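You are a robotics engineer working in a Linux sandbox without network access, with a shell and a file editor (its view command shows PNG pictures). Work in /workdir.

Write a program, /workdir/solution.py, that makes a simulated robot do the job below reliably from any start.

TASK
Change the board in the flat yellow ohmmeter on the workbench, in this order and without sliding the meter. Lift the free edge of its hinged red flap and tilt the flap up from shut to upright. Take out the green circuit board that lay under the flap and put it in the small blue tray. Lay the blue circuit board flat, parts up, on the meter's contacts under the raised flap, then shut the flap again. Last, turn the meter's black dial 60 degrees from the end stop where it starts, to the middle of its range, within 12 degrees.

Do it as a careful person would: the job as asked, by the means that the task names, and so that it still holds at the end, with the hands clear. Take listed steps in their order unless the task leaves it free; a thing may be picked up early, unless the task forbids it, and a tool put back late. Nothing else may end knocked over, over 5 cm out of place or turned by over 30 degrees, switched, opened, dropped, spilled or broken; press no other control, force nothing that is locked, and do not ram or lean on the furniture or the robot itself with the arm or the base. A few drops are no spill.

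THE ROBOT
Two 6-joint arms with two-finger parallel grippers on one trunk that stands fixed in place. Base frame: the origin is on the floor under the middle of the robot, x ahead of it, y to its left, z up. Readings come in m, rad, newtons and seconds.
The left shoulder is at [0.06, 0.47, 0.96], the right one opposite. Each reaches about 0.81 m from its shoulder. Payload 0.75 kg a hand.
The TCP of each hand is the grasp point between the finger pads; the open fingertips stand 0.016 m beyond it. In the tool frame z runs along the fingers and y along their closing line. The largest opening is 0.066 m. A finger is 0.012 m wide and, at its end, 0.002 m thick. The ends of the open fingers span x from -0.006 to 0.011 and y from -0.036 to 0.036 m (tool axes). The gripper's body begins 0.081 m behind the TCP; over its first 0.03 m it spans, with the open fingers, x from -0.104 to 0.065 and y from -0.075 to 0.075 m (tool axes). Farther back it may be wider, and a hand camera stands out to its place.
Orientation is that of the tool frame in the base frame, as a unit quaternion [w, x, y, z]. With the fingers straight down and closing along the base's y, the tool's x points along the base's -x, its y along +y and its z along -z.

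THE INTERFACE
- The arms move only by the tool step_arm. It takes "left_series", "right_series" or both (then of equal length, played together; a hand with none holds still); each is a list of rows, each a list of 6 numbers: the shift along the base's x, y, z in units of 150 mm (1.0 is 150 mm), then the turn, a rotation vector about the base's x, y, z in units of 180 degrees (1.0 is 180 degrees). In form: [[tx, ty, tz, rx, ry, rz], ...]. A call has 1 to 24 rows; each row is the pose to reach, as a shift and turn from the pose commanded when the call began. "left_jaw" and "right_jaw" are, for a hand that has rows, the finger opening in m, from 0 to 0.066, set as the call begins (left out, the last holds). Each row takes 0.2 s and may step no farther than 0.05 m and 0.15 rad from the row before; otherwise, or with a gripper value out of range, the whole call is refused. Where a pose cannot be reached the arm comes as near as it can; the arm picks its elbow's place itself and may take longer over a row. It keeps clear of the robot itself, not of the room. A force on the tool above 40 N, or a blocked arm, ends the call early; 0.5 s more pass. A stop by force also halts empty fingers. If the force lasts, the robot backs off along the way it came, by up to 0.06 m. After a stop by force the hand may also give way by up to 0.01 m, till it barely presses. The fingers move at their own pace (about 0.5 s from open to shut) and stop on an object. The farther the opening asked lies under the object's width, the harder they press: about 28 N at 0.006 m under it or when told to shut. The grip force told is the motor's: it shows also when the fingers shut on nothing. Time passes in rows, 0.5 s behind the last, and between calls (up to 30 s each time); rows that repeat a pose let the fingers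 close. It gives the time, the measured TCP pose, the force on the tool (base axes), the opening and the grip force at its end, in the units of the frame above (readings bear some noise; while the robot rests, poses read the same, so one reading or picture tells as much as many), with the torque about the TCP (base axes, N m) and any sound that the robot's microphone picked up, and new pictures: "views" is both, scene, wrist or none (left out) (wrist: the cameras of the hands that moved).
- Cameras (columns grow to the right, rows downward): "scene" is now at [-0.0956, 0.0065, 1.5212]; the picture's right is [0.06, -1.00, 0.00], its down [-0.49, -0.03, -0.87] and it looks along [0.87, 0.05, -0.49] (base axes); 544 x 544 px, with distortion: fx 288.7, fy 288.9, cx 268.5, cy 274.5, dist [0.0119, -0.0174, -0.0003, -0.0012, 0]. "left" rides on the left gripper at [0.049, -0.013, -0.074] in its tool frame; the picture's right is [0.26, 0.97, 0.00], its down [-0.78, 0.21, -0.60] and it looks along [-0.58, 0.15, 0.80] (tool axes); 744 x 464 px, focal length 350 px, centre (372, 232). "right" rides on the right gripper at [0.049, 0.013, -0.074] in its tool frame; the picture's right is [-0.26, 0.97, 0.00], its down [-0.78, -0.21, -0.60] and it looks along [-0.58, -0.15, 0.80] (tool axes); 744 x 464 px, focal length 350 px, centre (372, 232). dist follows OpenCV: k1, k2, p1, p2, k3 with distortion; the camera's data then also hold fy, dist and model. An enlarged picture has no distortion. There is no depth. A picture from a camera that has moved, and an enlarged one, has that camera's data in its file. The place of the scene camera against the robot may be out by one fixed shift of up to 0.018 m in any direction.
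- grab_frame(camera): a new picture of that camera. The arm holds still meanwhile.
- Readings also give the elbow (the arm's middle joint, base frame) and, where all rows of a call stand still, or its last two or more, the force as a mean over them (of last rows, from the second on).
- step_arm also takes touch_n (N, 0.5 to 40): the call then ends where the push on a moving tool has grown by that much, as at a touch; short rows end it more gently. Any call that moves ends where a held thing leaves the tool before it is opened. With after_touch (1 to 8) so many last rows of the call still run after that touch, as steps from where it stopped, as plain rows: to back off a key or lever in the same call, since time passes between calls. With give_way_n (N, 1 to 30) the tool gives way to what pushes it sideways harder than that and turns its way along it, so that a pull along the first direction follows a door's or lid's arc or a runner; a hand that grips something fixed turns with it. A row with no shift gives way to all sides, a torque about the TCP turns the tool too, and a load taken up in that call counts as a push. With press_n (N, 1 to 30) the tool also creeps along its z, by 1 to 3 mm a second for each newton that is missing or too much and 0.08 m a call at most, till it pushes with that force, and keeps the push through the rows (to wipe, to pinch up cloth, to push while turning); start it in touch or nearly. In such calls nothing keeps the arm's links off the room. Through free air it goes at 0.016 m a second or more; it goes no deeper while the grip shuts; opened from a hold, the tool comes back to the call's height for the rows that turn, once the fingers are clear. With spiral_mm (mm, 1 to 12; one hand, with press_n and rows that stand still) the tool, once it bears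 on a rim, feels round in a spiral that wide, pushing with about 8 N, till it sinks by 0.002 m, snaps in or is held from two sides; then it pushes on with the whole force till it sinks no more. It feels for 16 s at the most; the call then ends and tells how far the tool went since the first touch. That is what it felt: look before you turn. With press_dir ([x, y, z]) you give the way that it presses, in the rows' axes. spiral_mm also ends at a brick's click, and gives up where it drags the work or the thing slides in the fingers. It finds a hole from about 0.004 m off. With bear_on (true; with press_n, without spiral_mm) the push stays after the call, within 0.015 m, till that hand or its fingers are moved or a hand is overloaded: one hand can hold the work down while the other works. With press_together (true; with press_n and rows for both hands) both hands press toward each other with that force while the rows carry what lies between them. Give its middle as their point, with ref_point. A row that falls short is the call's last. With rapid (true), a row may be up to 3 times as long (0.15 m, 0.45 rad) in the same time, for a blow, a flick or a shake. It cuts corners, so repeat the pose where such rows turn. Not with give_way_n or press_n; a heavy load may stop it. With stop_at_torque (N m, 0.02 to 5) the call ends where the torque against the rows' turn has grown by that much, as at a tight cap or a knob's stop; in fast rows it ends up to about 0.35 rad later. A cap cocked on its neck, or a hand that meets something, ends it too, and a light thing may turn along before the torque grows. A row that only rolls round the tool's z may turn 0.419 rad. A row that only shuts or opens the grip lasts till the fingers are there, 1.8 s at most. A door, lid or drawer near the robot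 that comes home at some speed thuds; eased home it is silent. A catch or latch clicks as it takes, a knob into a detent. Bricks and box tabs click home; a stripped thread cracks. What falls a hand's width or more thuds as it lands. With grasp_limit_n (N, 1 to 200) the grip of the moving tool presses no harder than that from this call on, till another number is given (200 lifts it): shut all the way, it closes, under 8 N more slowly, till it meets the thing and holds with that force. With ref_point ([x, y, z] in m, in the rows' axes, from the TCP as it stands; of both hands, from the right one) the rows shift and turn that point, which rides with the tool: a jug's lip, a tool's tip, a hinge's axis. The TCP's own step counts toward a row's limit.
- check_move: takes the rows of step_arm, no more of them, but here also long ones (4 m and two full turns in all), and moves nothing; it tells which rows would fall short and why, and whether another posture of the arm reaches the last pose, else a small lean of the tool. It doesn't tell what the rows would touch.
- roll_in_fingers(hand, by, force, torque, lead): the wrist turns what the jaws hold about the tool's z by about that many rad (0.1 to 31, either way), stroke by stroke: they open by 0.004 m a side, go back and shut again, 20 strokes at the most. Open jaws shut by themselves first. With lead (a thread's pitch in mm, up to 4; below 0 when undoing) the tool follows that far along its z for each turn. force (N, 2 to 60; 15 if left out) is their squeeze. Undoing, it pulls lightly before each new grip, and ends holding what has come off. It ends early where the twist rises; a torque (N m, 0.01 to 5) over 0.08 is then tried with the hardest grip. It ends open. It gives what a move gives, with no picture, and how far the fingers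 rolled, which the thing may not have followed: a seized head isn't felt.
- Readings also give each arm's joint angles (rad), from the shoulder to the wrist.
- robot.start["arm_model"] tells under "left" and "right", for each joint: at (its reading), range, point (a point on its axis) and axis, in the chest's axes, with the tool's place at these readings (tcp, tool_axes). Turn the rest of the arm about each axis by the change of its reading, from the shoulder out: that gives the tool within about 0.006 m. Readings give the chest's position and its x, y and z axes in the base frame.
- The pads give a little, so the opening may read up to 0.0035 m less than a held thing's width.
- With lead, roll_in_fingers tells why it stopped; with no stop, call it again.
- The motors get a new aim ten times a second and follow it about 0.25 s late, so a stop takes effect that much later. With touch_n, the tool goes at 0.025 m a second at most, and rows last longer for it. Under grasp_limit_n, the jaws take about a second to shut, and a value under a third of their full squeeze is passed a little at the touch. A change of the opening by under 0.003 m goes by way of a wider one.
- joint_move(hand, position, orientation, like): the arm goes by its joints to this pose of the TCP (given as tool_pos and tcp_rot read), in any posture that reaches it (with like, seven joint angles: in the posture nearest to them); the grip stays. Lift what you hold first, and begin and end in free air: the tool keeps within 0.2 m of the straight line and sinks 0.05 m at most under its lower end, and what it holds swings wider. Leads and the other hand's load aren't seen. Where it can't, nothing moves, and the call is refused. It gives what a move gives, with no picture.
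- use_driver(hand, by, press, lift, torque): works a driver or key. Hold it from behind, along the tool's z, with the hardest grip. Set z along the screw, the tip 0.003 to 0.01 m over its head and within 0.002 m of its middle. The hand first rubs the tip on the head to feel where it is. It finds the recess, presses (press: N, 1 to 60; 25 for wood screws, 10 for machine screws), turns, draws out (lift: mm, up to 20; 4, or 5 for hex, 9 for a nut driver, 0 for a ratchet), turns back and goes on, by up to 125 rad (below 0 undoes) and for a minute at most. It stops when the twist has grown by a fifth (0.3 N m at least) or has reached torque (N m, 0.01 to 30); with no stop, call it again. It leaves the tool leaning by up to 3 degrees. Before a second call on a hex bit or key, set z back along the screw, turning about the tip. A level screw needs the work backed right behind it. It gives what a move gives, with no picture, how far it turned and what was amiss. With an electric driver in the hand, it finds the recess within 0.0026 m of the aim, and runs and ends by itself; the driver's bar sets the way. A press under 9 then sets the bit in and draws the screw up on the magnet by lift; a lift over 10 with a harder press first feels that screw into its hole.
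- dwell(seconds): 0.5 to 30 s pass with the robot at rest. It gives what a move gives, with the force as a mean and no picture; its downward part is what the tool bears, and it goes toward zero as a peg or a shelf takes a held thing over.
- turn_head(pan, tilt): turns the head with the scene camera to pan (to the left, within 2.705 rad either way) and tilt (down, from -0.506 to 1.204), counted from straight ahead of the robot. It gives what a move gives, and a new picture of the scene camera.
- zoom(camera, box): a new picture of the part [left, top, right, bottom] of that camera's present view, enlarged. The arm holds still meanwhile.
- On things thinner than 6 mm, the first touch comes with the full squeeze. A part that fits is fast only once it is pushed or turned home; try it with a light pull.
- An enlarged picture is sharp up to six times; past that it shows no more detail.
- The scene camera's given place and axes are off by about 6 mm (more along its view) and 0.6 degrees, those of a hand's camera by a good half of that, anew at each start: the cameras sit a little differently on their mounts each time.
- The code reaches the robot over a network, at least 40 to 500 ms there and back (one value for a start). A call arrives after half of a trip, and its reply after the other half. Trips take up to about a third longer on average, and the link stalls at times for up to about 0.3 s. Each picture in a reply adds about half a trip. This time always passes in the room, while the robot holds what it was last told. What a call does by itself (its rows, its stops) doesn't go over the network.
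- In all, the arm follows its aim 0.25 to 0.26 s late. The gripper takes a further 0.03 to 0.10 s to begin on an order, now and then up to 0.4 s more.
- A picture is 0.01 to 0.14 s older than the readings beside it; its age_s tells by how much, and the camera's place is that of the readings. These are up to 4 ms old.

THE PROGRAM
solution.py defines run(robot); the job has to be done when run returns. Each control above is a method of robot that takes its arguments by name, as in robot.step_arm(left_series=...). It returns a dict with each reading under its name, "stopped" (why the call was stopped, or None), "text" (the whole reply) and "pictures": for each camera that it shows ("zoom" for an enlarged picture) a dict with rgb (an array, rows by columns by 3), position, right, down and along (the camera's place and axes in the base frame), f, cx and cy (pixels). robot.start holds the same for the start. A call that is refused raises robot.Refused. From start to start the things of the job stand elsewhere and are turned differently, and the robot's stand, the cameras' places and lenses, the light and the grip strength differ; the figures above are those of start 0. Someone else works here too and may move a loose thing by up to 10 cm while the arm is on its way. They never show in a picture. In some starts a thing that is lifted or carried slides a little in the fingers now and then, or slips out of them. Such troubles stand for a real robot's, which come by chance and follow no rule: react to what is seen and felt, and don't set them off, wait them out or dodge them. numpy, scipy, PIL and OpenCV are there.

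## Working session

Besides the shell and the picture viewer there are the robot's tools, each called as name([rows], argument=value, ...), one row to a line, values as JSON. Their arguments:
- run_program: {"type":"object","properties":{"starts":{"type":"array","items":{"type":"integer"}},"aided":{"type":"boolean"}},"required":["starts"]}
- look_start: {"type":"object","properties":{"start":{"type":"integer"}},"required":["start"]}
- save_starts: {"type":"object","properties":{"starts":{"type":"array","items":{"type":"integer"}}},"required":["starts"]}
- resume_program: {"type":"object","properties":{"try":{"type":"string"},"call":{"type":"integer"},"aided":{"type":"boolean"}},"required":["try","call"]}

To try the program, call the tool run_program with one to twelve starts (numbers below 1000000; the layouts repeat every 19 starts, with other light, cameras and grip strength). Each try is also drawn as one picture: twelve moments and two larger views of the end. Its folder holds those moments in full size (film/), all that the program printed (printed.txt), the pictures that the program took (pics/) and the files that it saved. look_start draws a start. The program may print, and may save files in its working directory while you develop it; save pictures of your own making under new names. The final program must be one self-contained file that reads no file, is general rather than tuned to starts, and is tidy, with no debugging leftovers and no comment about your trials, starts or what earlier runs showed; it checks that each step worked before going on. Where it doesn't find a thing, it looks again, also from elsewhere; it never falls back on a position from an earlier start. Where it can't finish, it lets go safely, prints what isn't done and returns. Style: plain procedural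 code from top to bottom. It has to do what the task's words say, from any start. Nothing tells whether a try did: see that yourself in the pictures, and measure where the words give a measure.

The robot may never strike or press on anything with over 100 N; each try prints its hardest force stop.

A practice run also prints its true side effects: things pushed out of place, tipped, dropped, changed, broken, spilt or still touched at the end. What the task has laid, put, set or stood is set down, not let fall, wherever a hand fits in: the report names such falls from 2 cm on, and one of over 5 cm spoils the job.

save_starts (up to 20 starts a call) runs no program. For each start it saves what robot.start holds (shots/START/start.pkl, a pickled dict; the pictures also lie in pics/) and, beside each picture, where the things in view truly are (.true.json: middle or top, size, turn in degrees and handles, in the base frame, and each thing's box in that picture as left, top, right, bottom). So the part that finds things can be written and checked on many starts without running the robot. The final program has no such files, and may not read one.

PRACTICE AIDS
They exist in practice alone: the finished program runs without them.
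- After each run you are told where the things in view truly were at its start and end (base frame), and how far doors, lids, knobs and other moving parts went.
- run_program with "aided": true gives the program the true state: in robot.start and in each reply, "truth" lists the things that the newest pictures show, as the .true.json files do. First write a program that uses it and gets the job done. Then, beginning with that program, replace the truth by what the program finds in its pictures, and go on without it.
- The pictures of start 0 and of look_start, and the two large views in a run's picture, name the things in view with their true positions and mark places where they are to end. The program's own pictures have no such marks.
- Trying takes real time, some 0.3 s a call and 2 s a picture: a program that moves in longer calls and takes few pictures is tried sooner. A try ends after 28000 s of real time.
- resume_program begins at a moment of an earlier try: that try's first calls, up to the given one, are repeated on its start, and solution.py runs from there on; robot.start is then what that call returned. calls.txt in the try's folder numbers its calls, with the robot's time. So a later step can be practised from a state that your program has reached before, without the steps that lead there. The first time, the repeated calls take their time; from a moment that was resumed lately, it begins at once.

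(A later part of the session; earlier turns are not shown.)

```bash
cd /workdir && ls && wc -l src/*.py dev/*.py && cat src/10_geometry.py src/20_shapes.py
```

```text
dev
pics
runs
shots
solution.py
src
start0
   126 src/10_geometry.py
   105 src/20_shapes.py
   126 src/30_belief.py
   270 src/40_vision.py
   234 src/50_motion.py
   139 src/60_looking.py
    75 src/70_flap.py
   220 src/80_boards.py
    52 src/85_dial.py
    15 src/90_run.py
    35 dev/base0.py
    72 dev/base1.py
     4 dev/build.py
    17 dev/e1.py
    18 dev/hyst.py
    25 dev/kin.py
    15 dev/layouts.py
    23 dev/lib.py
    22 dev/model.py
    13 dev/mont.py
    16 dev/p1.py
    16 dev/p2.py
    16 dev/plot.py
     7 dev/t1.py
    15 dev/t2.py
    37 dev/t3.py
    25 dev/t4.py
     9 dev/t5.py
    46 dev/t6.py
    10 dev/t7.py
    47 dev/tail.py
    24 dev/u1.py
    36 dev/u2.py
    26 dev/u3.py
   119 dev/vis.py
  2055 total
"""Change the board in the ohmmeter: raise the flap, swap the boards, shut the flap, set the dial.

Everything is located by fitting outline models to the camera pictures. One Kalman filter holds the poses
of the things together with the errors of the arms' joint readings and of the cameras' mounts.
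Lengths are in metres and angles in radians, except where a name or a table says otherwise.
"""
import functools
import itertools

import cv2
import numpy as np
from scipy.spatial import ConvexHull
from scipy.spatial.transform import Rotation

inv = np.linalg.inv
norm = np.linalg.norm
rad = np.radians
MM = 0.001
UP = np.array([0.0, 0.0, 1.0])


# ---------------------------------------------------------------- poses

def pose(rotation=np.eye(3), position=(0, 0, 0)):
    T = np.eye(4)
    T[:3, :3] = rotation
    T[:3, 3] = position
    return T


def rot_y(a):
    c, s = np.cos(a), np.sin(a)
    return np.array([[c, 0, s], [0, 1, 0], [-s, 0, c]])


def rot_z(a):
    c, s = np.cos(a), np.sin(a)
    return np.array([[c, -s, 0], [s, c, 0], [0, 0, 1]])


def small_pose(step):
    """The pose given by a rotation vector and a shift, six numbers in all."""
    return pose(cv2.Rodrigues(np.array(step[:3], float))[0], step[3:])


def pose_step(T):
    return np.r_[Rotation.from_matrix(T[:3, :3]).as_rotvec(), T[:3, 3]]


def apply(T, points):
    return np.asarray(points, float) @ T[:3, :3].T + T[:3, 3]


def shifted(T, shift):
    return pose(T[:3, :3], T[:3, 3] + shift)


def backed_off(T, distance):
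    return shifted(T, -distance * T[:3, 2])


def bearing(vector):
    return np.arctan2(vector[1], vector[0])


def wrap(angle, period=2 * np.pi):
    return (angle + period / 2) % period - period / 2


def levelled(T):
    return pose(rot_z(bearing(T[:3, 0])), T[:3, 3])


def between(poses, stride, turn):
    """Poses along the straight legs from the first pose to the last, in steps no larger than given."""
    path = []
    for A, B in zip(poses, poses[1:]):
        step = pose_step(inv(A) @ B)
        count = max(1, int(np.ceil(max(norm(step[3:]) / stride, norm(step[:3]) / turn))))
        path += [A @ small_pose(step * i / count) for i in range(1, count + 1)]
    return path


def pointing(azimuth, tilt):
    """Tool axes with the fingers leaning from straight down toward an azimuth and closing level."""
    return rot_z(azimuth) @ rot_y(np.pi - tilt)


# ---------------------------------------------------------------- arms

HANDS = ('left', 'right')
SHOULDER = {'left': np.array([0.06, 0.47, 0.96]), 'right': np.array([0.06, -0.47, 0.96])}
JOINT_SIGN = {'left': np.array([-1, 1, 1, -1, 1, -1]), 'right': np.ones(6)}
UPPER_ARM = np.array([0.05955, 0.0, 0.3])
FOREARM = 0.3
HAND_LENGTH = 0.1997
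WRIST_REACH = 0.598
JOINT_LOW = np.array([-2.9, -1.6, 0.3, -2.9, 0.12, -2.9])
JOINT_HIGH = np.array([2.9, 1.18, 2.9, 2.9, 2.1, 2.9])
WIDE_OPEN = 0.066


def tool_pose(hand, q):
    upper = rot_z(q[0]) @ rot_y(q[1])
    lower = upper @ rot_y(q[2])
    axes = lower @ rot_z(q[3]) @ rot_y(q[4]) @ rot_z(q[5])
    return pose(axes, SHOULDER[hand] + upper @ UPPER_ARM + FOREARM * lower[:, 2] + HAND_LENGTH * axes[:, 2])


def wrist_offset(hand, T):
    return T[:3, 3] - HAND_LENGTH * T[:3, 2] - SHOULDER[hand]


def joints_for(hand, T):
    """Joint angles for a tool pose, elbow up and wrist bent down; the arm is stretched if it is too far."""
    wrist = wrist_offset(hand, T)
    upper = norm(UPPER_ARM)
    crook = np.arctan2(UPPER_ARM[0], UPPER_ARM[2])
    bend = np.arccos(np.clip((wrist @ wrist - upper ** 2 - FOREARM ** 2) / (2 * upper * FOREARM), -1, 0.997))
    waist = bearing(wrist)
    lift = np.arctan2(norm(wrist[:2]), wrist[2]) - np.arctan2(FOREARM * np.sin(bend), upper + FOREARM * np.cos(bend))
    W = (rot_z(waist) @ rot_y(lift + bend)).T @ T[:3, :3]
    return np.array([waist, lift - crook, bend + crook, np.arctan2(W[1, 2], W[0, 2]),
                     np.arccos(np.clip(W[2, 2], -1, 1)), np.arctan2(W[2, 1], -W[2, 0])])


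# ---------------------------------------------------------------- shapes (tables in mm)
# The meter's frame lies on the bench under its middle, x toward the hinge, y toward the dial's side.
# A board's frame lies under its middle, x along its length.

PAD = np.array([0, -50, 34]) * MM
HINGE = np.array([48, -50, 70]) * MM
KNOB = np.array([-22, 45, 48]) * MM
MARK_HEIGHT = 53.1 * MM
CAPACITOR = np.array([25, 12.7, 1.6]) * MM
TRAY_FLOOR = np.array([0, 0, 2]) * MM
FINGER_CORNER = np.array([8.4, 0, 16]) * MM
BOARDS = ('green', 'blue')
THINGS = ('meter', 'tray') + BOARDS


def box(x0, x1, y0, y1, z0, z1, rounding=0.0):
    signs = np.array(list(itertools.product((-1, 1), repeat=3)))
    low, high = np.array([x0, y0, z0]), np.array([x1, y1, z1])
    corners = (low + high) / 2 + signs * ((high - low) / 2 - rounding)
    bulges = np.array(list(itertools.product((0, 1), repeat=3))[1:], float)
    bulges /= norm(bulges, axis=1)[:, None]
    return np.unique((corners[:, None] + rounding * signs[:, None] * bulges).reshape(-1, 3), axis=0) * MM


def disc(x, y, *rings):
    """Points of a round, upright body, from its (radius, height) rings."""
    a = np.linspace(0, 2 * np.pi, 20, endpoint=False)
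    return np.vstack([np.c_[x + r * np.cos(a), y + r * np.sin(a), np.full(len(a), z)] for r, z in rings]) * MM


def part(name, points, colour=None):
    """A convex piece of a thing. One without a colour only hides others."""
    hull = ConvexHull(points)
    return {'name': name, 'points': points, 'colour': colour, 'faces': points[hull.simplices],
            'planes': np.unique(hull.equations.round(7), axis=0)}


def moved_part(piece, T):
    normals = piece['planes'][:, :3] @ T[:3, :3].T
    planes = np.c_[normals, piece['planes'][:, 3] - normals @ T[:3, 3]]
    return {**piece, 'points': apply(T, piece['points']), 'planes': planes}


def board_shape(colour):
    x, y, z = CAPACITOR / MM
    return [part('plate', box(-35, 35, -25, 25, 0, z), colour),
            part('capacitor', disc(x, y, (3.6, z), (3.6, 12), (2.6, 13)), 'blue'),
            part('chip', box(-31.7, -18.5, -20.8, -9.9, z, 6.3), 'black')]


FLAP_SHAPE = [part('flap', box(-93, 2, -14, 14, -3, 3, 2), 'red'),
              part('tab', box(-103, -93, -10, 10, -2.6, 18, 2), 'red'),
              part('foot', box(-56, -40, -9, 9, -10, -3))]
SHAPES = {
    'meter': [part('body', box(-70, 70, -95, 95, 4.4, 32, 8.2), 'yellow'),
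              part('pad', box(-30, 30, -80, -20, 32, 34), 'black'),
              part('post', box(39.2, 57.5, -63.5, -36.5, 30, 65, 2.5), 'black'),
              part('display', box(26, 57.6, 7, 83, 31.5, 32.1), 'black'),
              part('knob', disc(-22, 45, (13.2, 44.7), (14, 47), (14, 49), (12.7, 51.6)), 'black'),
              part('stem', disc(-22, 45, (6.3, 32), (6.3, 44.7)), 'black')],
    'tray': [part('tray', np.vstack([disc(x, y, (11.8, 0), (14, 24.3), (13, 25.2))
                                     for x in (-41.5, 41.5) for y in (-36, 36)]), 'dark')],
    'green': board_shape('green'),
    'blue': board_shape('blue'),
}
TRAY_WALLS = [part('wall', box(*sides, 0, 25))
              for sides in ((-55, -51, -50, 50), (51, 55, -50, 50), (-55, 55, -50, -46), (-55, 55, 46, 50))]


def flap_pose(angle):
    return pose(rot_y(angle), HINGE)


@functools.lru_cache(maxsize=None)
def hand_shape(opening_mm):
    """The pieces of a hand in its tool frame."""
    sections = [(16, -1.6, 8.4, 0, 1.65), (-30, -17.7, 17.8, 4.4, 21.4), (-60, -30, 30, 4.4, 36), (-81, -30, 30, 4.4, 36)]
    pieces = []
    for side in (-1, 1):
        rings = [np.array([[x, side * (opening_mm / 2 + y), z] for x in (x0, x1) for y in (y0, y1)]) * MM
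                 for z, x0, x1, y0, y1 in sections]
        pieces += [part('tip', np.vstack(rings[:2]), 'black'), part('finger', np.vstack(rings[1:]))]
    return pieces + [part('rail', box(-32, 32, -75, 75, -111, -81)), part('lens', box(30, 65, -32, 32, -111, -70)),
                     part('block', box(-106, -30, -23, 23, -135, -94)), part('wrist', box(-35, 35, -35, 35, -230, -111))]


def surface_points(piece, spacing):
    points = []
    for a, b, c in piece['faces']:
        count = int(max(norm(b - a), norm(c - a), norm(c - b)) / spacing) + 1
        i, j = np.nonzero(np.add.outer(range(count + 1), range(count + 1)) <= count)
        points.append(a + (np.outer(i, b - a) + np.outer(j, c - a)) / count)
    points = np.vstack(points)
    return np.vstack([piece['points'], points[np.unique(np.round(points / spacing), axis=0, return_index=True)[1]]])


@functools.lru_cache(maxsize=None)
def hand_points(opening_mm):
    return np.vstack([surface_points(piece, 0.004 if piece['name'] == 'tip' else 0.012)
                      for piece in hand_shape(opening_mm)])


BOARD_POINTS = surface_points(SHAPES['green'][0], 0.005)
```

```bash
cd /workdir && cat src/30_belief.py src/40_vision.py
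```

```text
# ---------------------------------------------------------------- what is known about the world
# Each frame hangs from a parent and has six uncertain numbers: a small turn and shift, or, for a hand,
# the errors of its six joint readings.

FRAMES = HANDS + ('left base', 'right base', 'left camera', 'right camera', 'scene camera', 'head', 'bench') + THINGS
BENCH_HEIGHT_GUESS = 0.8
LYING = (0.004, 0.004, 0.12, 0.008, 0.008, 0.0005)
FALLEN = (0.15, 0.15, 0.15, 0.015, 0.015, 0.012)
JOINT_DRIFT = np.array([0.003, 0.003, 0.003, 0.012, 0.006, 0.012])

world = {}


def block(name):
    return slice(6 * FRAMES.index(name), 6 * FRAMES.index(name) + 6)


def joint_readings(hand):
    return np.delete(world['reply'][hand + '_joint angles'], 2) * JOINT_SIGN[hand]


def locate(name, tweak=None):
    """The pose of a frame in the base frame, optionally with one frame's numbers changed a little."""
    if name is None:
        return np.eye(4)
    step = tweak[1] if tweak and tweak[0] == name else None
    if name in HANDS:
        q = joint_readings(name) + world['joint error'][name]
        return locate(name + ' base', tweak) @ tool_pose(name, q if step is None else q + step)
    T = locate(world['parent'][name], tweak) @ world['pose'][name]
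    return T if step is None else T @ small_pose(step)


def lineage(name):
    if name is None:
        return []
    return [name] + lineage(name + ' base' if name in HANDS else world['parent'][name])


def attach(name, parent, T, spread):
    """Start afresh on a frame: it hangs from this parent, at the pose T in the base frame."""
    world['parent'][name] = parent
    world['pose'][name] = inv(locate(parent)) @ T
    world['covariance'][block(name)] = 0
    world['covariance'][:, block(name)] = 0
    loosen(name, spread)


def loosen(name, spread):
    world['covariance'][block(name), block(name)] += np.diag(np.square(spread))


def known(name):
    return name in world['pose']


def relative(observer, name):
    """The pose of one frame seen from another, and how it changes with the uncertain numbers."""
    T = inv(locate(observer)) @ locate(name)
    jacobian = np.zeros((6, 6 * len(FRAMES)))
    for frame in set(lineage(observer)) ^ set(lineage(name)):
        for i, step in enumerate(np.eye(6) * 1e-5):
            change = inv(T) @ inv(locate(observer, (frame, step))) @ locate(name, (frame, step))
            jacobian[:, block(frame).start + i] = pose_step(change) / 1e-5
    return T, jacobian


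def correct(jacobian, prior, step, information):
    """Take in a measured change of a relative pose."""
    gain = world['covariance'] @ jacobian.T @ inv(prior)
    world['covariance'] -= gain @ (prior - inv(inv(prior) + information)) @ gain.T
    change = gain @ step
    for name in FRAMES:
        if name in HANDS:
            world['joint error'][name] = world['joint error'][name] + change[block(name)]
        elif known(name):
            world['pose'][name] = world['pose'][name] @ small_pose(change[block(name)])


def note(reply):
    """Keep the newest readings. An arm's errors are less sure the farther it has moved."""
    before = {hand: joint_readings(hand) for hand in HANDS}
    world['reply'] = reply
    for hand in HANDS:
        travel = np.abs(joint_readings(hand) - before[hand])
        loosen(hand, JOINT_DRIFT * np.sqrt(0.5 * travel + 0.5 * travel.max()))
        loosen(hand + ' base', np.array([0, 0, 0, 1, 1, 1]) * MM * np.sqrt(travel.max()))
    return reply


def camera_pose(picture):
    u, _, v = np.linalg.svd(np.c_[picture['right'], picture['down'], picture['along']])
    return pose(u @ v, picture['position'])


def begin(robot):
    start = robot.start
    world.clear()
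    world.update({'robot': robot, 'reply': start, 'parent': {}, 'pose': {}, 'flap': 0.0, 'flap sure': True,
                  'covariance': np.zeros((6 * len(FRAMES),) * 2), 'joint error': {}, 'command': {}, 'lag': {}})
    for hand in HANDS:
        world['joint error'][hand] = np.zeros(6)
        world['command'][hand] = joint_readings(hand)
        world['lag'][hand] = np.zeros((2, 6))
        attach(hand + ' base', None, np.eye(4), (0, 0, 0, 0.002, 0.002, 0.002))
        loosen(hand, (0.02, 0.02, 0.02, 0.045, 0.03, 0.045))
        attach(hand + ' camera', hand, camera_pose(start['pictures'][hand]), (0.005,) * 3 + (0.003,) * 3)
    attach('head', None, camera_pose(start['pictures']['scene']), np.zeros(6))
    attach('scene camera', 'head', locate('head'), (0.01,) * 3 + (0.012,) * 3)
    attach('bench', None, pose(position=BENCH_HEIGHT_GUESS * UP), (0.002, 0.002, 0, 0, 0, 0.02))


def opening_mm(hand):
    return max(0, round(world['reply'][hand + '_opening'] / MM))


def pieces_of(name):
    """The pieces of a thing or a hand as it now stands, in its own frame."""
    if name in HANDS:
        return hand_shape(opening_mm(name))
    if name != 'meter':
        return SHAPES[name]
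    flap = [moved_part(piece, flap_pose(world['flap'])) for piece in FLAP_SHAPE]
    return SHAPES['meter'] + [piece if world['flap sure'] else {**piece, 'colour': None} for piece in flap]


# ---------------------------------------------------------------- fitting outlines to pictures

EDGE_WEIGHT = {'red': 1.0, 'green': 1.0, 'blue': 1.0, 'dark': 1.0, 'black': 0.6, 'yellow': 0.3}
KEY_COLOUR = {'meter': 'red', 'tray': 'blue', 'green': 'green', 'blue': 'blue'}
GOOD_FIT = 0.6


def soft_step(x):
    return 1 / (1 + np.exp(-np.clip(x, -30, 30)))


def project(picture, points):
    """Pixels of points given in the camera's frame."""
    depth = np.maximum(points[..., 2], 1e-3)
    x, y = points[..., 0] / depth, points[..., 1] / depth
    if picture.get('dist') is not None:
        k1, k2, p1, p2, k3 = picture['dist']
        r = np.minimum(x * x + y * y, 2.5)
        s = 1 + r * (k1 + r * (k2 + r * k3))
        x, y = x * s + 2 * p1 * x * y + p2 * (r + 2 * x * x), y * s + p1 * (r + 2 * y * y) + 2 * p2 * x * y
    return np.stack([picture['cx'] - 0.5 + picture['f'] * x,
                     picture['cy'] - 0.5 + picture.get('fy', picture['f']) * y], -1)


def sample(image, pixels):
    grid = pixels.reshape(len(pixels), -1, 2).astype(np.float32)
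    values = cv2.remap(image, grid[..., 0], grid[..., 1], cv2.INTER_LINEAR, borderMode=cv2.BORDER_REPLICATE)
    return values.reshape(pixels.shape[:-1] + image.shape[2:])


def prepare(picture, camera):
    """A picture with its colour maps and with a mask of what the camera's own fingers leave free."""
    smooth = cv2.GaussianBlur(picture['rgb'].astype(np.float32), (0, 0), 0.7)
    r, g, b = np.log(smooth + 8).transpose(2, 0, 1)
    light = np.maximum.reduce(cv2.split(smooth))
    light /= np.percentile(light[::4, ::4], 85)
    maps = {'red': soft_step((r - g - 1.1) / 0.1) * soft_step((light - 0.2) / 0.04),
            'green': soft_step((g - r + 0.15) / 0.08) * soft_step((g - b - 0.25) / 0.1),
            'blue': soft_step((b - r + 0.55) / 0.15) * soft_step((b - g + 0.25) / 0.08),
            'black': soft_step((0.36 - light) / 0.07),
            'yellow': soft_step((g - b - 1.2) / 0.1) * soft_step((0.8 - r + g) / 0.1)}
    maps['dark'] = np.maximum(maps['blue'], maps['black'])
    inside = np.zeros(light.shape, np.float32)
    inside[3:-3, 3:-3] = 1
    view = {**picture, 'camera': camera + ' camera', 'smooth': smooth, 'maps': maps, 'inside': inside}
    fingers = np.zeros(light.shape, np.uint8)
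    if camera in HANDS:
        T = inv(locate(view['camera'])) @ locate(camera)
        for piece in pieces_of(camera)[:4]:
            pixels = np.clip(project(view, apply(T, piece['points'])), -5000, 5000)
            cv2.fillConvexPoly(fingers, cv2.convexHull(pixels.astype(np.int32)), 1)
    view['free'] = inside * (1 - cv2.dilate(fingers, np.ones((11, 11))))
    return view


def ray_entry(piece, eye, points):
    """Where the rays from the eye through the points enter a piece: 0 at the eye, 1 at the point, inf if never."""
    normals = piece['planes'][:, :3]
    rate = (points - eye) @ normals.T
    t = -(normals @ eye + piece['planes'][:, 3]) / np.where(np.abs(rate) < 1e-12, 1e-12, rate)
    enter, leave = np.where(rate < 0, t, 0).max(1), np.where(rate >= 0, t, np.inf).min(1)
    return np.where(enter < leave, enter, np.inf)


def bystanders(name, view):
    """The pieces of the other things and hands, in the frame of the named thing."""
    others = [other for other in THINGS + HANDS if other != name and (other in HANDS or known(other))
              and other + ' camera' != view['camera']]
    back = inv(locate(name))
    return [moved_part(piece, back @ locate(other))
            for other in others for piece in (TRAY_WALLS if other == 'tray' else pieces_of(other))]


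def rim(view, piece, T, spacing):
    """Points spaced round the outline of one piece, in its own frame, and their outward directions in the picture."""
    seen = apply(T, piece['points'])
    pixels = project(view, seen)
    a = cv2.convexHull(pixels.astype(np.float32), returnPoints=False)[:, 0]
    b = np.roll(a, -1)
    sides = pixels[b] - pixels[a]
    lengths = norm(sides, axis=1) + 1e-9
    ends = np.r_[0, np.cumsum(lengths)]
    along = np.arange(spacing / 2, ends[-1], max(spacing, ends[-1] / 200))
    k = np.searchsorted(ends, along) - 1
    t = (along - ends[k]) / lengths[k]
    t = t * seen[a[k], 2] / (t * seen[a[k], 2] + (1 - t) * seen[b[k], 2])
    points = piece['points'][a[k]] * (1 - t[:, None]) + piece['points'][b[k]] * t[:, None]
    return points, np.c_[sides[k, 1], -sides[k, 0]] / lengths[k, None]


def outline(view, pieces, others, T, spacing):
    """The points of the pieces' outlines that should show as edges, with their outward directions and colours."""
    eye = inv(T)[:3, 3]
    size = np.array(view['free'].shape[::-1])
    spans = [(other, project(view, apply(T, other['points']))) for other in pieces + others]
    found = [(np.zeros((0, 3)), np.zeros((0, 2)), np.zeros(0, str))]
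    for piece in pieces:
        if piece['colour'] is None or apply(T, piece['points'])[:, 2].min() < 0.008:
            continue
        points, normals = rim(view, piece, T, spacing)
        pixels = project(view, apply(T, points))
        depth = apply(T, points)[:, 2]
        margin = np.c_[normals, np.zeros(len(points))] * (2 * depth[:, None] / view['f']) @ T[:3, :3]
        keep = ((pixels > -60) & (pixels < size + 60)).all(1)
        for other, span in spans:
            near = keep & ((pixels > span.min(0) - 3) & (pixels < span.max(0) + 3)).all(1)
            if other is piece or not near.any():
                continue
            clear = ray_entry(other, eye, (points - margin)[near]) > 1 - 0.0008 / depth[near]
            beside = ray_entry(other, eye, (points + margin)[near])
            if other['colour'] == piece['colour'] or other['name'] == 'finger':
                clear &= np.isinf(beside)
            elif other['name'] != 'body':
                clear &= beside > 1 - 0.004 / depth[near]
            if piece['name'] == 'plate' and other['colour'] == 'black':
                clear &= np.isinf(beside) | (points[near, 2] > 0.0008)
            keep[near] = clear
        found.append((points[keep], normals[keep], np.full(keep.sum(), piece['colour'])))
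    return [np.concatenate(column) for column in zip(*found)]


def pixel_rates(view, T, points):
    """How the pixels of points change with a small turn and shift of their frame: an n x 2 x 6 array."""
    pixels = project(view, apply(T, points))
    rates = np.stack([project(view, apply(T, points + 1e-5 * axis)) - pixels for axis in np.eye(3)], -1) / 1e-5
    return np.concatenate([np.cross(points[:, None], rates), rates], -1)


def edge_score(view, free, pixels, normals, colours, shifts, width):
    """For each shift in the picture, how well the colours end within a width of an outline."""
    score = np.zeros(len(shifts))
    for colour in set(colours):
        at = pixels[colours == colour][:, None] + shifts
        out = width * normals[colours == colour][:, None]
        drop = sample(view['maps'][colour], at - out) - sample(view['maps'][colour], at + out)
        score += EDGE_WEIGHT[colour] * (np.maximum(drop, 0) * sample(free, at)).sum(0)
    return score


def rough_fit(view, free, pieces, others, T, prior, farthest=100):
    """The best of the poses that the prior allows, to a few pixels: its score and its step from T."""
    points, normals, colours = outline(view, pieces, others, T, 6)
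    if len(points) < 8:
        return 0.0, np.zeros(6)
    points, normals, colours = [column[::len(points) // 150 + 1] for column in (points, normals, colours)]
    rates = pixel_rates(view, T, points)
    slide = rates.mean(0)
    slide_spread = slide @ prior @ slide.T
    to_step = prior @ slide.T @ inv(slide_spread)
    root = (np.eye(6) - to_step @ slide) @ np.linalg.cholesky(prior)
    _, sizes, modes = np.linalg.svd((rates @ root).reshape(-1, 6) / np.sqrt(len(points)), full_matrices=False)
    levels = [np.linspace(-2.4, 2.4, min(2 * int(size / 1.5) + 3, most))[1:-1] if size > 1.5 else [0]
              for size, most in zip(sizes, (9, 7, 5))]
    reach = np.clip(3 * np.sqrt(np.diag(slide_spread)), 6, farthest)
    pitch = max(3, reach.max() / 20)
    shifts = pitch * np.array(list(itertools.product(*[range(-n, n + 1) for n in (reach / pitch).astype(int)])))
    likely = np.exp(-0.02 * ((shifts @ inv(slide_spread + 9 * np.eye(2))) * shifts).sum(1))
    best = (0.0, np.zeros(6))
    for mix in itertools.product(*levels):
        step = root @ modes[:3].T @ mix
        pixels = project(view, apply(T @ small_pose(step), points))
        score = edge_score(view, free, pixels, normals, colours, shifts, 0.8 * pitch) * likely
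        if score.max() > best[0]:
            best = (score.max(), step + to_step @ shifts[score.argmax()])
    return best


def nearest_edges(view, free, pixels, normals, colours, reach):
    """How far out from each outline point its colour ends, and whether it does so within reach."""
    offsets = np.arange(-reach - 2, reach + 2.1, 0.5)
    lines = pixels[:, None] + normals[:, None] * offsets[:, None]
    share = np.zeros(lines.shape[:2])
    for colour in set(colours):
        share[colours == colour] = sample(view['maps'][colour], lines[colours == colour])
    shade = sample(view['smooth'], lines)
    drop = share[:, :-8] - share[:, 8:]
    contrast = norm(shade[:, 3:-5] - shade[:, 5:-3], axis=2)
    offsets = offsets[4:-4]
    merit = np.maximum(drop, 0) * np.sqrt(contrast) * np.exp(-0.5 * (offsets / reach) ** 2) * sample(free, lines[:, 4:-4])
    best = merit.argmax(1)
    found = (drop[np.arange(len(best)), best] > 0.25) & (best > 0) & (best < len(offsets) - 1)
    weight = np.where(np.abs(offsets - offsets[best][:, None]) <= 1.6, contrast, 0)
    weight = np.maximum(weight - 0.5 * weight.max(1, keepdims=True), 0) + 1e-9
    return (weight * offsets).sum(1) / weight.sum(1), found


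def fine_fit(view, free, pieces, others, T, prior, step):
    """Pull the outline onto the edges: the share of it that fits, the step from T, and that step's information."""
    for reach in (10, 7, 5, 4, 3, 3):
        points, normals, colours = outline(view, pieces, others, T @ small_pose(step), 4)
        pixels = project(view, apply(T @ small_pose(step), points))
        shown = sample(free, pixels) > 0.5 if len(points) else np.zeros(0, bool)
        if shown.sum() < 20:
            return 0.0, step, None
        points, normals, colours, pixels = points[shown], normals[shown], colours[shown], pixels[shown]
        gap, found = nearest_edges(view, free, pixels, normals, colours, reach)
        edges = pixels + normals * gap[:, None]
        trust = np.array([EDGE_WEIGHT[colour] for colour in colours])
        for _ in range(3):
            now = T @ small_pose(step)
            miss = ((edges - project(view, apply(now, points))) * normals).sum(1)
            rates = (pixel_rates(view, now, points) * normals[..., None]).sum(1)
            weight = found / (1 + (miss / (0.35 * reach)) ** 2) ** 2 / (0.25 * reach) ** 2 * min(1, 40 / len(points))
            information = rates.T @ (rates * weight[:, None])
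            step = step + np.linalg.solve(information + inv(prior), rates.T @ (weight * miss) - inv(prior) @ step)
    return (trust * found * (np.abs(miss) < 1.3)).sum() / (trust.sum() + 5), step, information


def expectation(name, view):
    """A thing's expected pose in a camera's frame, with its Jacobian and covariance."""
    T, jacobian = relative(view['camera'], name)
    slack = np.diag(np.square([0.003] * 3 + [0.0003] * 3))
    return T, jacobian, jacobian @ world['covariance'] @ jacobian.T + slack


def sight(name, view, needed=GOOD_FIT):
    """Look for a thing, or for the camera's own fingers, where expected. If it is there, learn from it."""
    T, jacobian, prior = expectation(name, view)
    if name in HANDS:
        fit = (view, view['inside'], pieces_of(name)[:4], [], T, prior)
    else:
        fit = (view, view['free'], pieces_of(name), bystanders(name, view), T, prior)
    share, step, information = fine_fit(*fit, rough_fit(*fit)[1])
    surprise = np.sqrt(step @ inv(prior) @ step)
    trace('sight', name, view, T @ small_pose(step), share, surprise, step)
    if share < needed or surprise > 7:
        return False
    correct(jacobian, prior, step, information)
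    return True


def blob_places(view, colour, height):
    """Where the patches of a colour would be if they were at this height over the bench, largest first."""
    _, _, stats, centres = cv2.connectedComponentsWithStats((view['maps'][colour] * view['free'] > 0.5).astype(np.uint8))
    camera = locate(view['camera'])
    places = []
    for i in 1 + np.argsort(-stats[1:, cv2.CC_STAT_AREA]):
        ray = camera[:3, :3] @ np.r_[(centres[i] + 0.5 - (view['cx'], view['cy'])) / view['f'], 1]
        depth = (locate('bench')[2, 3] + height - camera[2, 3]) / min(ray[2], -1e-3)
        place = camera[:3, 3] + depth * ray
        area = stats[i, cv2.CC_STAT_AREA] * (depth / view['f']) ** 2
        if 3e-4 < area < 0.016 and min(norm(place - SHOULDER[hand]) for hand in HANDS) < 0.9:
            places.append(place)
    return places


def discover(name, view, place, spread=LYING):
    """Try a thing at every turn with its key colour at this place. If it fits, it is known from then on."""
    anchor = np.array([-0.005, -0.05, 0.072] if name == 'meter' else [0, 0, 0.012 if name == 'tray' else 0.002])
    remembered = dict(world['parent']), dict(world['pose']), world['covariance'].copy()
    guesses = []
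    for yaw in rad(np.arange(0, 180 if name == 'tray' else 360, 20)):
        guess = pose(rot_z(yaw), place - rot_z(yaw) @ anchor)
        attach(name, 'bench', guess, spread)
        T, _, prior = expectation(name, view)
        fit = (view, view['free'], pieces_of(name), bystanders(name, view), T, prior)
        guesses.append((*rough_fit(*fit, 6 + 0.012 * view['f'] / T[2, 3]), guess, fit))
    guesses.sort(key=lambda entry: -entry[0])
    share, guess = max(((fine_fit(*fit, step)[0], guess) for _, step, guess, fit in guesses[:4]), key=lambda e: e[0])
    attach(name, 'bench', guess, spread)
    if share >= GOOD_FIT and sight(name, view):
        return True
    world['parent'], world['pose'], world['covariance'] = remembered
    return False


def trace(*a):
    pass
```

```bash
cd /workdir && cat src/50_motion.py src/60_looking.py
```

```text
# ---------------------------------------------------------------- reach and clearance

def other_hand(hand):
    return HANDS[1 - HANDS.index(hand)]


def strain(hand, *poses):
    """How awkward the worst of these tool poses is for an arm; inf if one is out of its reach."""
    worst = 0.0
    for T in poses:
        T = shifted(T, -world['pose'][hand + ' base'][:3, 3])
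        reach = norm(wrist_offset(hand, T))
        q = joints_for(hand, T) if reach < WRIST_REACH else None
        if q is None or (q < JOINT_LOW).any() or (q > JOINT_HIGH).any():
            return np.inf
        worst = max(worst, max(0, (reach - 0.57) / 0.02) ** 2 + max(0, (0.45 - q[4]) / 0.2) ** 2)
    return worst


def obstacles(skip=()):
    """The bench and the things on it as boxes, but for the named things and pieces."""
    boxes = [(inv(locate('bench')), np.array([-9, -9, -1.0]), np.array([9, 9, 0.0]))] if 'bench' not in skip else []
    for name in THINGS:
        if name in skip or not known(name) or world['parent'][name] in HANDS:
            continue
        T = locate(name)
        groups = [(T, TRAY_WALLS if name == 'tray' else SHAPES[name])]
        if name == 'meter':
            groups.append((T @ flap_pose(world['flap']), FLAP_SHAPE))
        boxes += [(inv(frame), piece['points'].min(0), piece['points'].max(0))
                  for frame, pieces in groups for piece in pieces if piece['name'] not in skip]
    return boxes


def gap(points, boxes):
    """The least distance from points in the base frame to the boxes; below zero inside one."""
    least = np.inf
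    for back, low, high in boxes:
        local = back[:3, :3] @ points.T + back[:3, 3:]
        outside = np.maximum(low[:, None] - local, local - high[:, None])
        distance = norm(np.maximum(outside, 0), axis=0) + np.minimum(np.maximum.reduce(outside), 0)
        least = min(least, distance.min())
    return least


def hand_gap(T, opening, boxes):
    return gap(apply(T, hand_points(round(opening / MM))), boxes)


def gap_between_hands(T, opening, other_T, other_opening):
    points = apply(inv(other_T) @ T, hand_points(round(opening / MM)))
    return min((piece['planes'][:, :3] @ points.T + piece['planes'][:, 3:]).max(0).min()
               for piece in hand_shape(round(other_opening / MM)))


def room_cost(room, wanted, least):
    """No cost with the wanted room, a growing one with less, and inf under the least."""
    return np.inf if room < least else 3 * max(0, (wanted - room) / (wanted - least)) ** 2


def cheapest(options, enough=40):
    """The best of (quick cost, function for a further cost, choice), as (cost, choice); (inf, None) if there is none."""
    best = (np.inf, None)
    for cost, further, choice in sorted(options, key=lambda option: option[0]):
        if cost >= best[0] or enough == 0:
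            break
        cost += further()
        enough -= cost < np.inf
        if cost < best[0]:
            best = (cost, choice)
    return best


# ---------------------------------------------------------------- moving the arms

def load_of(hand):
    return next((name for name in BOARDS if known(name) and world['parent'][name] == hand), None)


def readings_for(hand, T):
    return joints_for(hand, inv(locate(hand + ' base')) @ T) - world['joint error'][hand]


def lag(hand, q):
    """How far each joint's command has to lead its reading, while the angle falls and while it rises."""
    radius = norm(wrist_offset(hand, tool_pose(hand, q))[:2])
    falling = [-0.003, -0.0135 - 0.068 * radius, -0.016, -0.008, -0.008, -0.008]
    rising = [0.003, -0.004, 0.001, 0.008, 0.005, 0.008]
    return np.sort(np.array([falling, rising]) + world['lag'][hand], axis=0)


def jump(hand, q):
    """Go to these joint readings by the robot's own joint move, which also fixes the commanded pose anew."""
    command = q + lag(hand, q).mean(0)
    T = tool_pose(hand, command)
    x, y, z, w = Rotation.from_matrix(T[:3, :3]).as_quat().tolist()
    note(world['robot'].joint_move(hand=hand, position=T[:3, 3].tolist(), orientation=[w, x, y, z],
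                                   like=np.insert(command * JOINT_SIGN[hand], 2, 0).tolist()))
    world['command'][hand] = command


def play(hand, commands, opening=None, **options):
    """Send joint commands as rows. False if the arm was stopped or fell short."""
    rows = []
    for a, b in zip([world['command'][hand]] + commands, commands):
        step = pose_step(inv(tool_pose(hand, a)) @ tool_pose(hand, b))
        count = int(max(norm(step[3:]) / 0.045, norm(step[:3]) / 0.135)) + 1
        rows += [a + (b - a) * i / count for i in range(1, count + 1)]
    if opening is not None:
        options[hand + '_jaw'] = opening
    for first in range(0, len(rows), 24):
        origin = tool_pose(hand, world['command'][hand])
        targets = [tool_pose(hand, q) for q in rows[first:first + 24]]
        options[hand + '_series'] = [
            np.r_[(T[:3, 3] - origin[:3, 3]) / 0.15, pose_step(T @ inv(origin))[:3] / np.pi].tolist() for T in targets]
        reply = note(world['robot'].step_arm(**options))
        world['command'][hand] = rows[first:first + 24][-1]
        if reply['stopped'] or 'out of reach' in reply['text']:
            trace('stop', hand, reply)
            world['command'][hand] = joint_readings(hand) + lag(hand, joint_readings(hand)).mean(0)
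            return False
    return True


def follow(hand, path, opening=None, free=True):
    """Lead an arm through joint readings, allowing for the friction of its joints. Free moves teach that friction."""
    q = joint_readings(hand)
    lead = world['command'][hand] - q
    commands = []
    for target in path:
        falling, rising = lag(hand, target)
        lead = np.clip(lead + (rising - falling) * (target - q) / 0.002, falling, rising)
        commands.append(target + lead)
        q = target
    done = play(hand, commands + commands[-1:], opening)
    if done and free:
        miss = np.clip(q - joint_readings(hand), -0.01, 0.01)
        world['lag'][hand] = np.clip(world['lag'][hand] + np.array([lead == falling, lead == rising]) * miss, -0.02, 0.02)
    trace('move', hand, q)
    return done


def glide(hand, *poses, stride=0.012, opening=None, free=True):
    """Move the tool along straight legs through these true poses, one stride in each row."""
    path = between([locate(hand), *poses], stride, 4 * stride)
    return follow(hand, [readings_for(hand, T) for T in path], opening, free)


def settle(hand, T, tolerance=0.0012):
    for _ in range(3):
        if norm(locate(hand)[:3, 3] - T[:3, 3]) > tolerance:
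            glide(hand, T)


def set_opening(hand, opening):
    """Move only the fingers, and give the opening that they come to."""
    play(hand, [world['command'][hand]] * 4, opening)
    return world['reply'][hand + '_opening']


def swing_path(hand, poses):
    """Joint readings along legs that are straight in the joints."""
    marks = [joint_readings(hand)] + [readings_for(hand, T) for T in poses]
    path = []
    for a, b in zip(marks, marks[1:]):
        distance = norm(tool_pose(hand, a)[:3, 3] - tool_pose(hand, b)[:3, 3])
        count = int(max(distance / 0.028, np.abs(b - a).max() / 0.1)) + 1
        path += [a + (b - a) * i / count for i in range(1, count + 1)]
    return path


def travel(hand, goal, opening=WIDE_OPEN):
    """Take an empty hand to a pose in free air, by the shortest way that keeps clear."""
    start = locate(hand)
    boxes = obstacles()
    other = other_hand(hand), locate(other_hand(hand))

    def room(T):
        between_hands = gap_between_hands(T, opening, other[1], opening_mm(other[0]) * MM)
        return min(hand_gap(T, opening, boxes), between_hands)

    def drawn_in(T, rise, pull):
        outward = np.r_[wrist_offset(hand, T)[:2], 0]
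        return shifted(T, rise * UP - pull * outward / norm(outward))

    wanted = min(0.025, room(start) - 0.003, room(goal) - 0.003)
    best = (-np.inf, None)
    for rise, pull in ((0, 0), (0.03, 0.02), (0.05, 0.06), (0.1, 0.1), (0.15, 0.15)):
        stations = [T for T in (drawn_in(start, rise, pull), drawn_in(goal, rise, pull)) if strain(hand, T) < np.inf]
        path = swing_path(hand, stations * (rise > 0) + [goal])
        least = min(room(locate(hand + ' base') @ tool_pose(hand, q + world['joint error'][hand])) for q in path)
        best = max(best, (least, path), key=lambda entry: entry[0])
        if least >= wanted:
            break
    if best[0] < min(wanted, 0.003):
        raise RuntimeError(f'the {hand} hand finds no clear way')
    world['lag'][hand] *= 0.5
    follow(hand, best[1], opening)


def carry(hand, goal):
    """Take a held board to a pose, level and as low as the things on the way allow."""
    start = locate(hand)
    points = np.vstack([hand_points(opening_mm(hand)), apply(world['pose'][load_of(hand)], BOARD_POINTS)])
    boxes = obstacles()
    wanted = min(0.015, gap(apply(start, points), boxes) - 0.002, gap(apply(goal, points), boxes) - 0.002)
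    options = []
    for rise, pull in itertools.product((0, 0.015, 0.03, 0.05), (0, 0.015, 0.03, 0.05)):
        height = max(start[2, 3], goal[2, 3]) + rise
        inward = -pull * locate('meter')[:3, 0]
        stations = [shifted(T, (height - T[2, 3]) * UP + inward) for T in (start, goal)] + [goal]
        path = between([start] + stations, 0.012, 0.1)
        cost = 30 * rise + 40 * pull + (0 if strain(hand, *path[1:]) < np.inf else np.inf)
        options.append((cost, lambda path=path: room_cost(min(gap(apply(T, points), boxes) for T in path),
                                                          wanted, min(0.003, wanted - 0.002)), stations))
    stations = cheapest(options)[1]
    if stations is None:
        raise RuntimeError(f'the {hand} hand finds no clear way for the board')
    return glide(hand, *stations, stride=0.015)


def rest_pose(hand):
    """Folded near its shoulder, out of the head's view of the work."""
    outward = 1 if hand == 'left' else -1
    facing = bearing(locate('head')[:3, 2])
    waist = facing + 0.15 * outward if outward * facing < 0.5 else facing - 1.3 * outward
    return tool_pose(hand, np.array([np.clip(waist, -0.6, 0.6), -0.55, 1.9, 0, 1.6, 0]))


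def withdraw(hand):
    if load_of(hand) is None and norm(locate(hand)[:3, 3] - rest_pose(hand)[:3, 3]) > 0.05:
        travel(hand, rest_pose(hand))


# ---------------------------------------------------------------- looking

def scene_view(place=None):
    """A picture of the scene camera, enlarged round a place if one is given."""
    if place is None:
        return prepare(world['robot'].grab_frame(camera='scene')['pictures']['scene'], 'scene')
    lens = world['scene lens']
    seen = apply(inv(locate('scene camera')), place)
    half = max(0.16 * lens['f'] / seen[2], 45)
    x, y = np.clip(project(lens, seen), half, np.array(lens['rgb'].shape[1::-1]) - half).tolist()
    reply = world['robot'].zoom(camera='scene', box=[x - half, y - half, x + half, y + half])
    return prepare(reply['pictures']['zoom'], 'scene')


def hand_view(hand):
    """A picture of a hand's camera. Open fingers in it show how the camera sits on the hand."""
    play(hand, [world['command'][hand]], views='wrist')
    picture = world['reply']['pictures'][hand]
    if opening_mm(hand) > 60:
        sight(hand, prepare(picture, hand), 0.55)
    return prepare(picture, hand)


def look(hand, *names):
    """Whether the hand's camera shows the first of these things where expected. The others steady the estimate."""
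    view = hand_view(hand)
    return [sight(name, view) for name in reversed(names)][-1]


def face(pan, tilt):
    picture = note(world['robot'].turn_head(pan=float(pan), tilt=float(tilt)))['pictures']['scene']
    world['pose']['head'] = camera_pose(picture)
    world['scene lens'] = picture
    loosen('scene camera', (0.003,) * 3 + (0.004,) * 3)


def viewing_pose(hand, place, azimuth):
    """A tool pose from which the hand's camera sees a place from a good way off; None if there is none."""
    boxes = obstacles()
    options = []
    for tilt, turn, distance in itertools.product(rad([15, 25, 35]), rad([0, -20, 20]), (0.2, 0.25, 0.3)):
        axes = pointing(azimuth + turn, tilt)
        mount = world['pose'][hand + ' camera']
        T = pose(axes, place - axes @ apply(mount, distance * np.array([0, -0.35, 0.94])))
        options.append((strain(hand, T) + abs(turn) + 2 * tilt + 5 * distance,
                        lambda T=T: room_cost(hand_gap(T, WIDE_OPEN, boxes), 0.05, 0.025), T))
    return cheapest(options)[1]


def views_of(place):
    """Pictures of a place, the cheapest first: from the head, with the arms away, then from the free hands."""
    yield scene_view(place)
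    for hand in HANDS:
        withdraw(hand)
    yield scene_view(place)
    for turn in rad([0, 30, -30]):
        for hand in sorted(HANDS, key=lambda hand: norm(place - SHOULDER[hand])):
            T = viewing_pose(hand, place, bearing(place - SHOULDER[hand]) + turn)
            if T is not None and load_of(hand) is None and norm(place - SHOULDER[hand]) < 0.82:
                withdraw(other_hand(hand))
                travel(hand, T)
                yield hand_view(hand)


def spot(name, view, spread=LYING):
    """Find a thing anywhere in a picture."""
    height = {'meter': 0.072, 'tray': 0.012}.get(name, 0.002)
    return any(discover(name, view, place, spread) for place in blob_places(view, KEY_COLOUR[name], height)[:5])


def find(name, spread=LYING):
    """Search the bench for a thing: round where it was last, then wherever its colour shows, then from the hands."""
    places = [locate(name)[:3, 3]] if known(name) else []
    if places and spot(name, scene_view(places[0]), spread):
        return
    for hand in HANDS:
        withdraw(hand)
    blobs = blob_places(scene_view(), KEY_COLOUR[name], 0.072 if name == 'meter' else 0.005)
    middle = locate('meter')[:3, 3] if known('meter') else apply(locate('head'), [0, 0, 0.9])
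    for place in sorted(blobs, key=lambda place: norm(place - middle))[:6]:
        if spot(name, scene_view(place), spread):
            return
    places += [middle + side * locate('meter' if known('meter') else None)[:3, 1] for side in (0.2, -0.2, 0)]
    for place in places:
        if any(spot(name, view, spread) for view in itertools.islice(views_of(place), 1, 4)):
            return
    raise RuntimeError(f'cannot find the {name}')


def flap_angle_in(view):
    """The angle at which the flap shows in a picture of the meter; None if it is hidden."""
    T = inv(locate(view['camera'])) @ locate('meter')
    others = SHAPES['meter'] + bystanders('meter', view)

    def fit(angle):
        pieces = [moved_part(piece, flap_pose(angle)) for piece in FLAP_SHAPE]
        points, normals, colours = outline(view, pieces, others, T, 4)
        if len(points) < 30:
            return 0.0, angle
        pixels = project(view, apply(T, points))
        miss, found = nearest_edges(view, view['free'], pixels, normals, colours, 5)
        return (found * np.exp(-0.5 * (miss / 2) ** 2)).sum() / (sample(view['free'], pixels).sum() + 10), angle

    rough = max(map(fit, rad(np.arange(0, 103, 3))))[1]
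    share, angle = max(map(fit, rough + rad(np.arange(-2, 2.1, 0.5))))
    trace('flap', view, share, angle)
    return angle if share > 0.55 else None


def dial_angle_in(view):
    """Where the white mark on the knob points in the meter's frame; None if it does not show."""
    T = inv(locate(view['camera'])) @ locate('meter')
    angles = rad(np.arange(-180, 180, 2))
    spokes = np.c_[np.cos(angles), np.sin(angles), 0 * angles][:, None] * np.linspace(0.005, 0.011, 7)[:, None]
    pixels = project(view, apply(T, spokes + np.r_[KNOB[:2], MARK_HEIGHT]))
    light = sample(view['smooth'][..., 1].copy(), pixels).mean(1)
    bright = np.maximum(light - (light.max() + np.median(light)) / 2, 0)
    pointer = bright @ np.exp(1j * angles) / (bright.sum() + 1e-9)
    trace('dial', view, light, pointer)
    if sample(view['free'], pixels).min() < 0.5 or light.max() < 1.6 * np.median(light) + 10 or abs(pointer) < 0.95:
        return None
    return np.angle(pointer)


def measure(what, angle_in):
    for view in views_of(locate('meter')[:3, 3]):
        angle = angle_in(view) if sight('meter', view) else None
        if angle is not None:
            return angle
    raise RuntimeError(f'cannot see the {what}')


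def measure_flap():
    world['flap sure'] = False
    world['flap'] = max(0.0, measure('flap', flap_angle_in))
    world['flap sure'] = True
    return world['flap']
```

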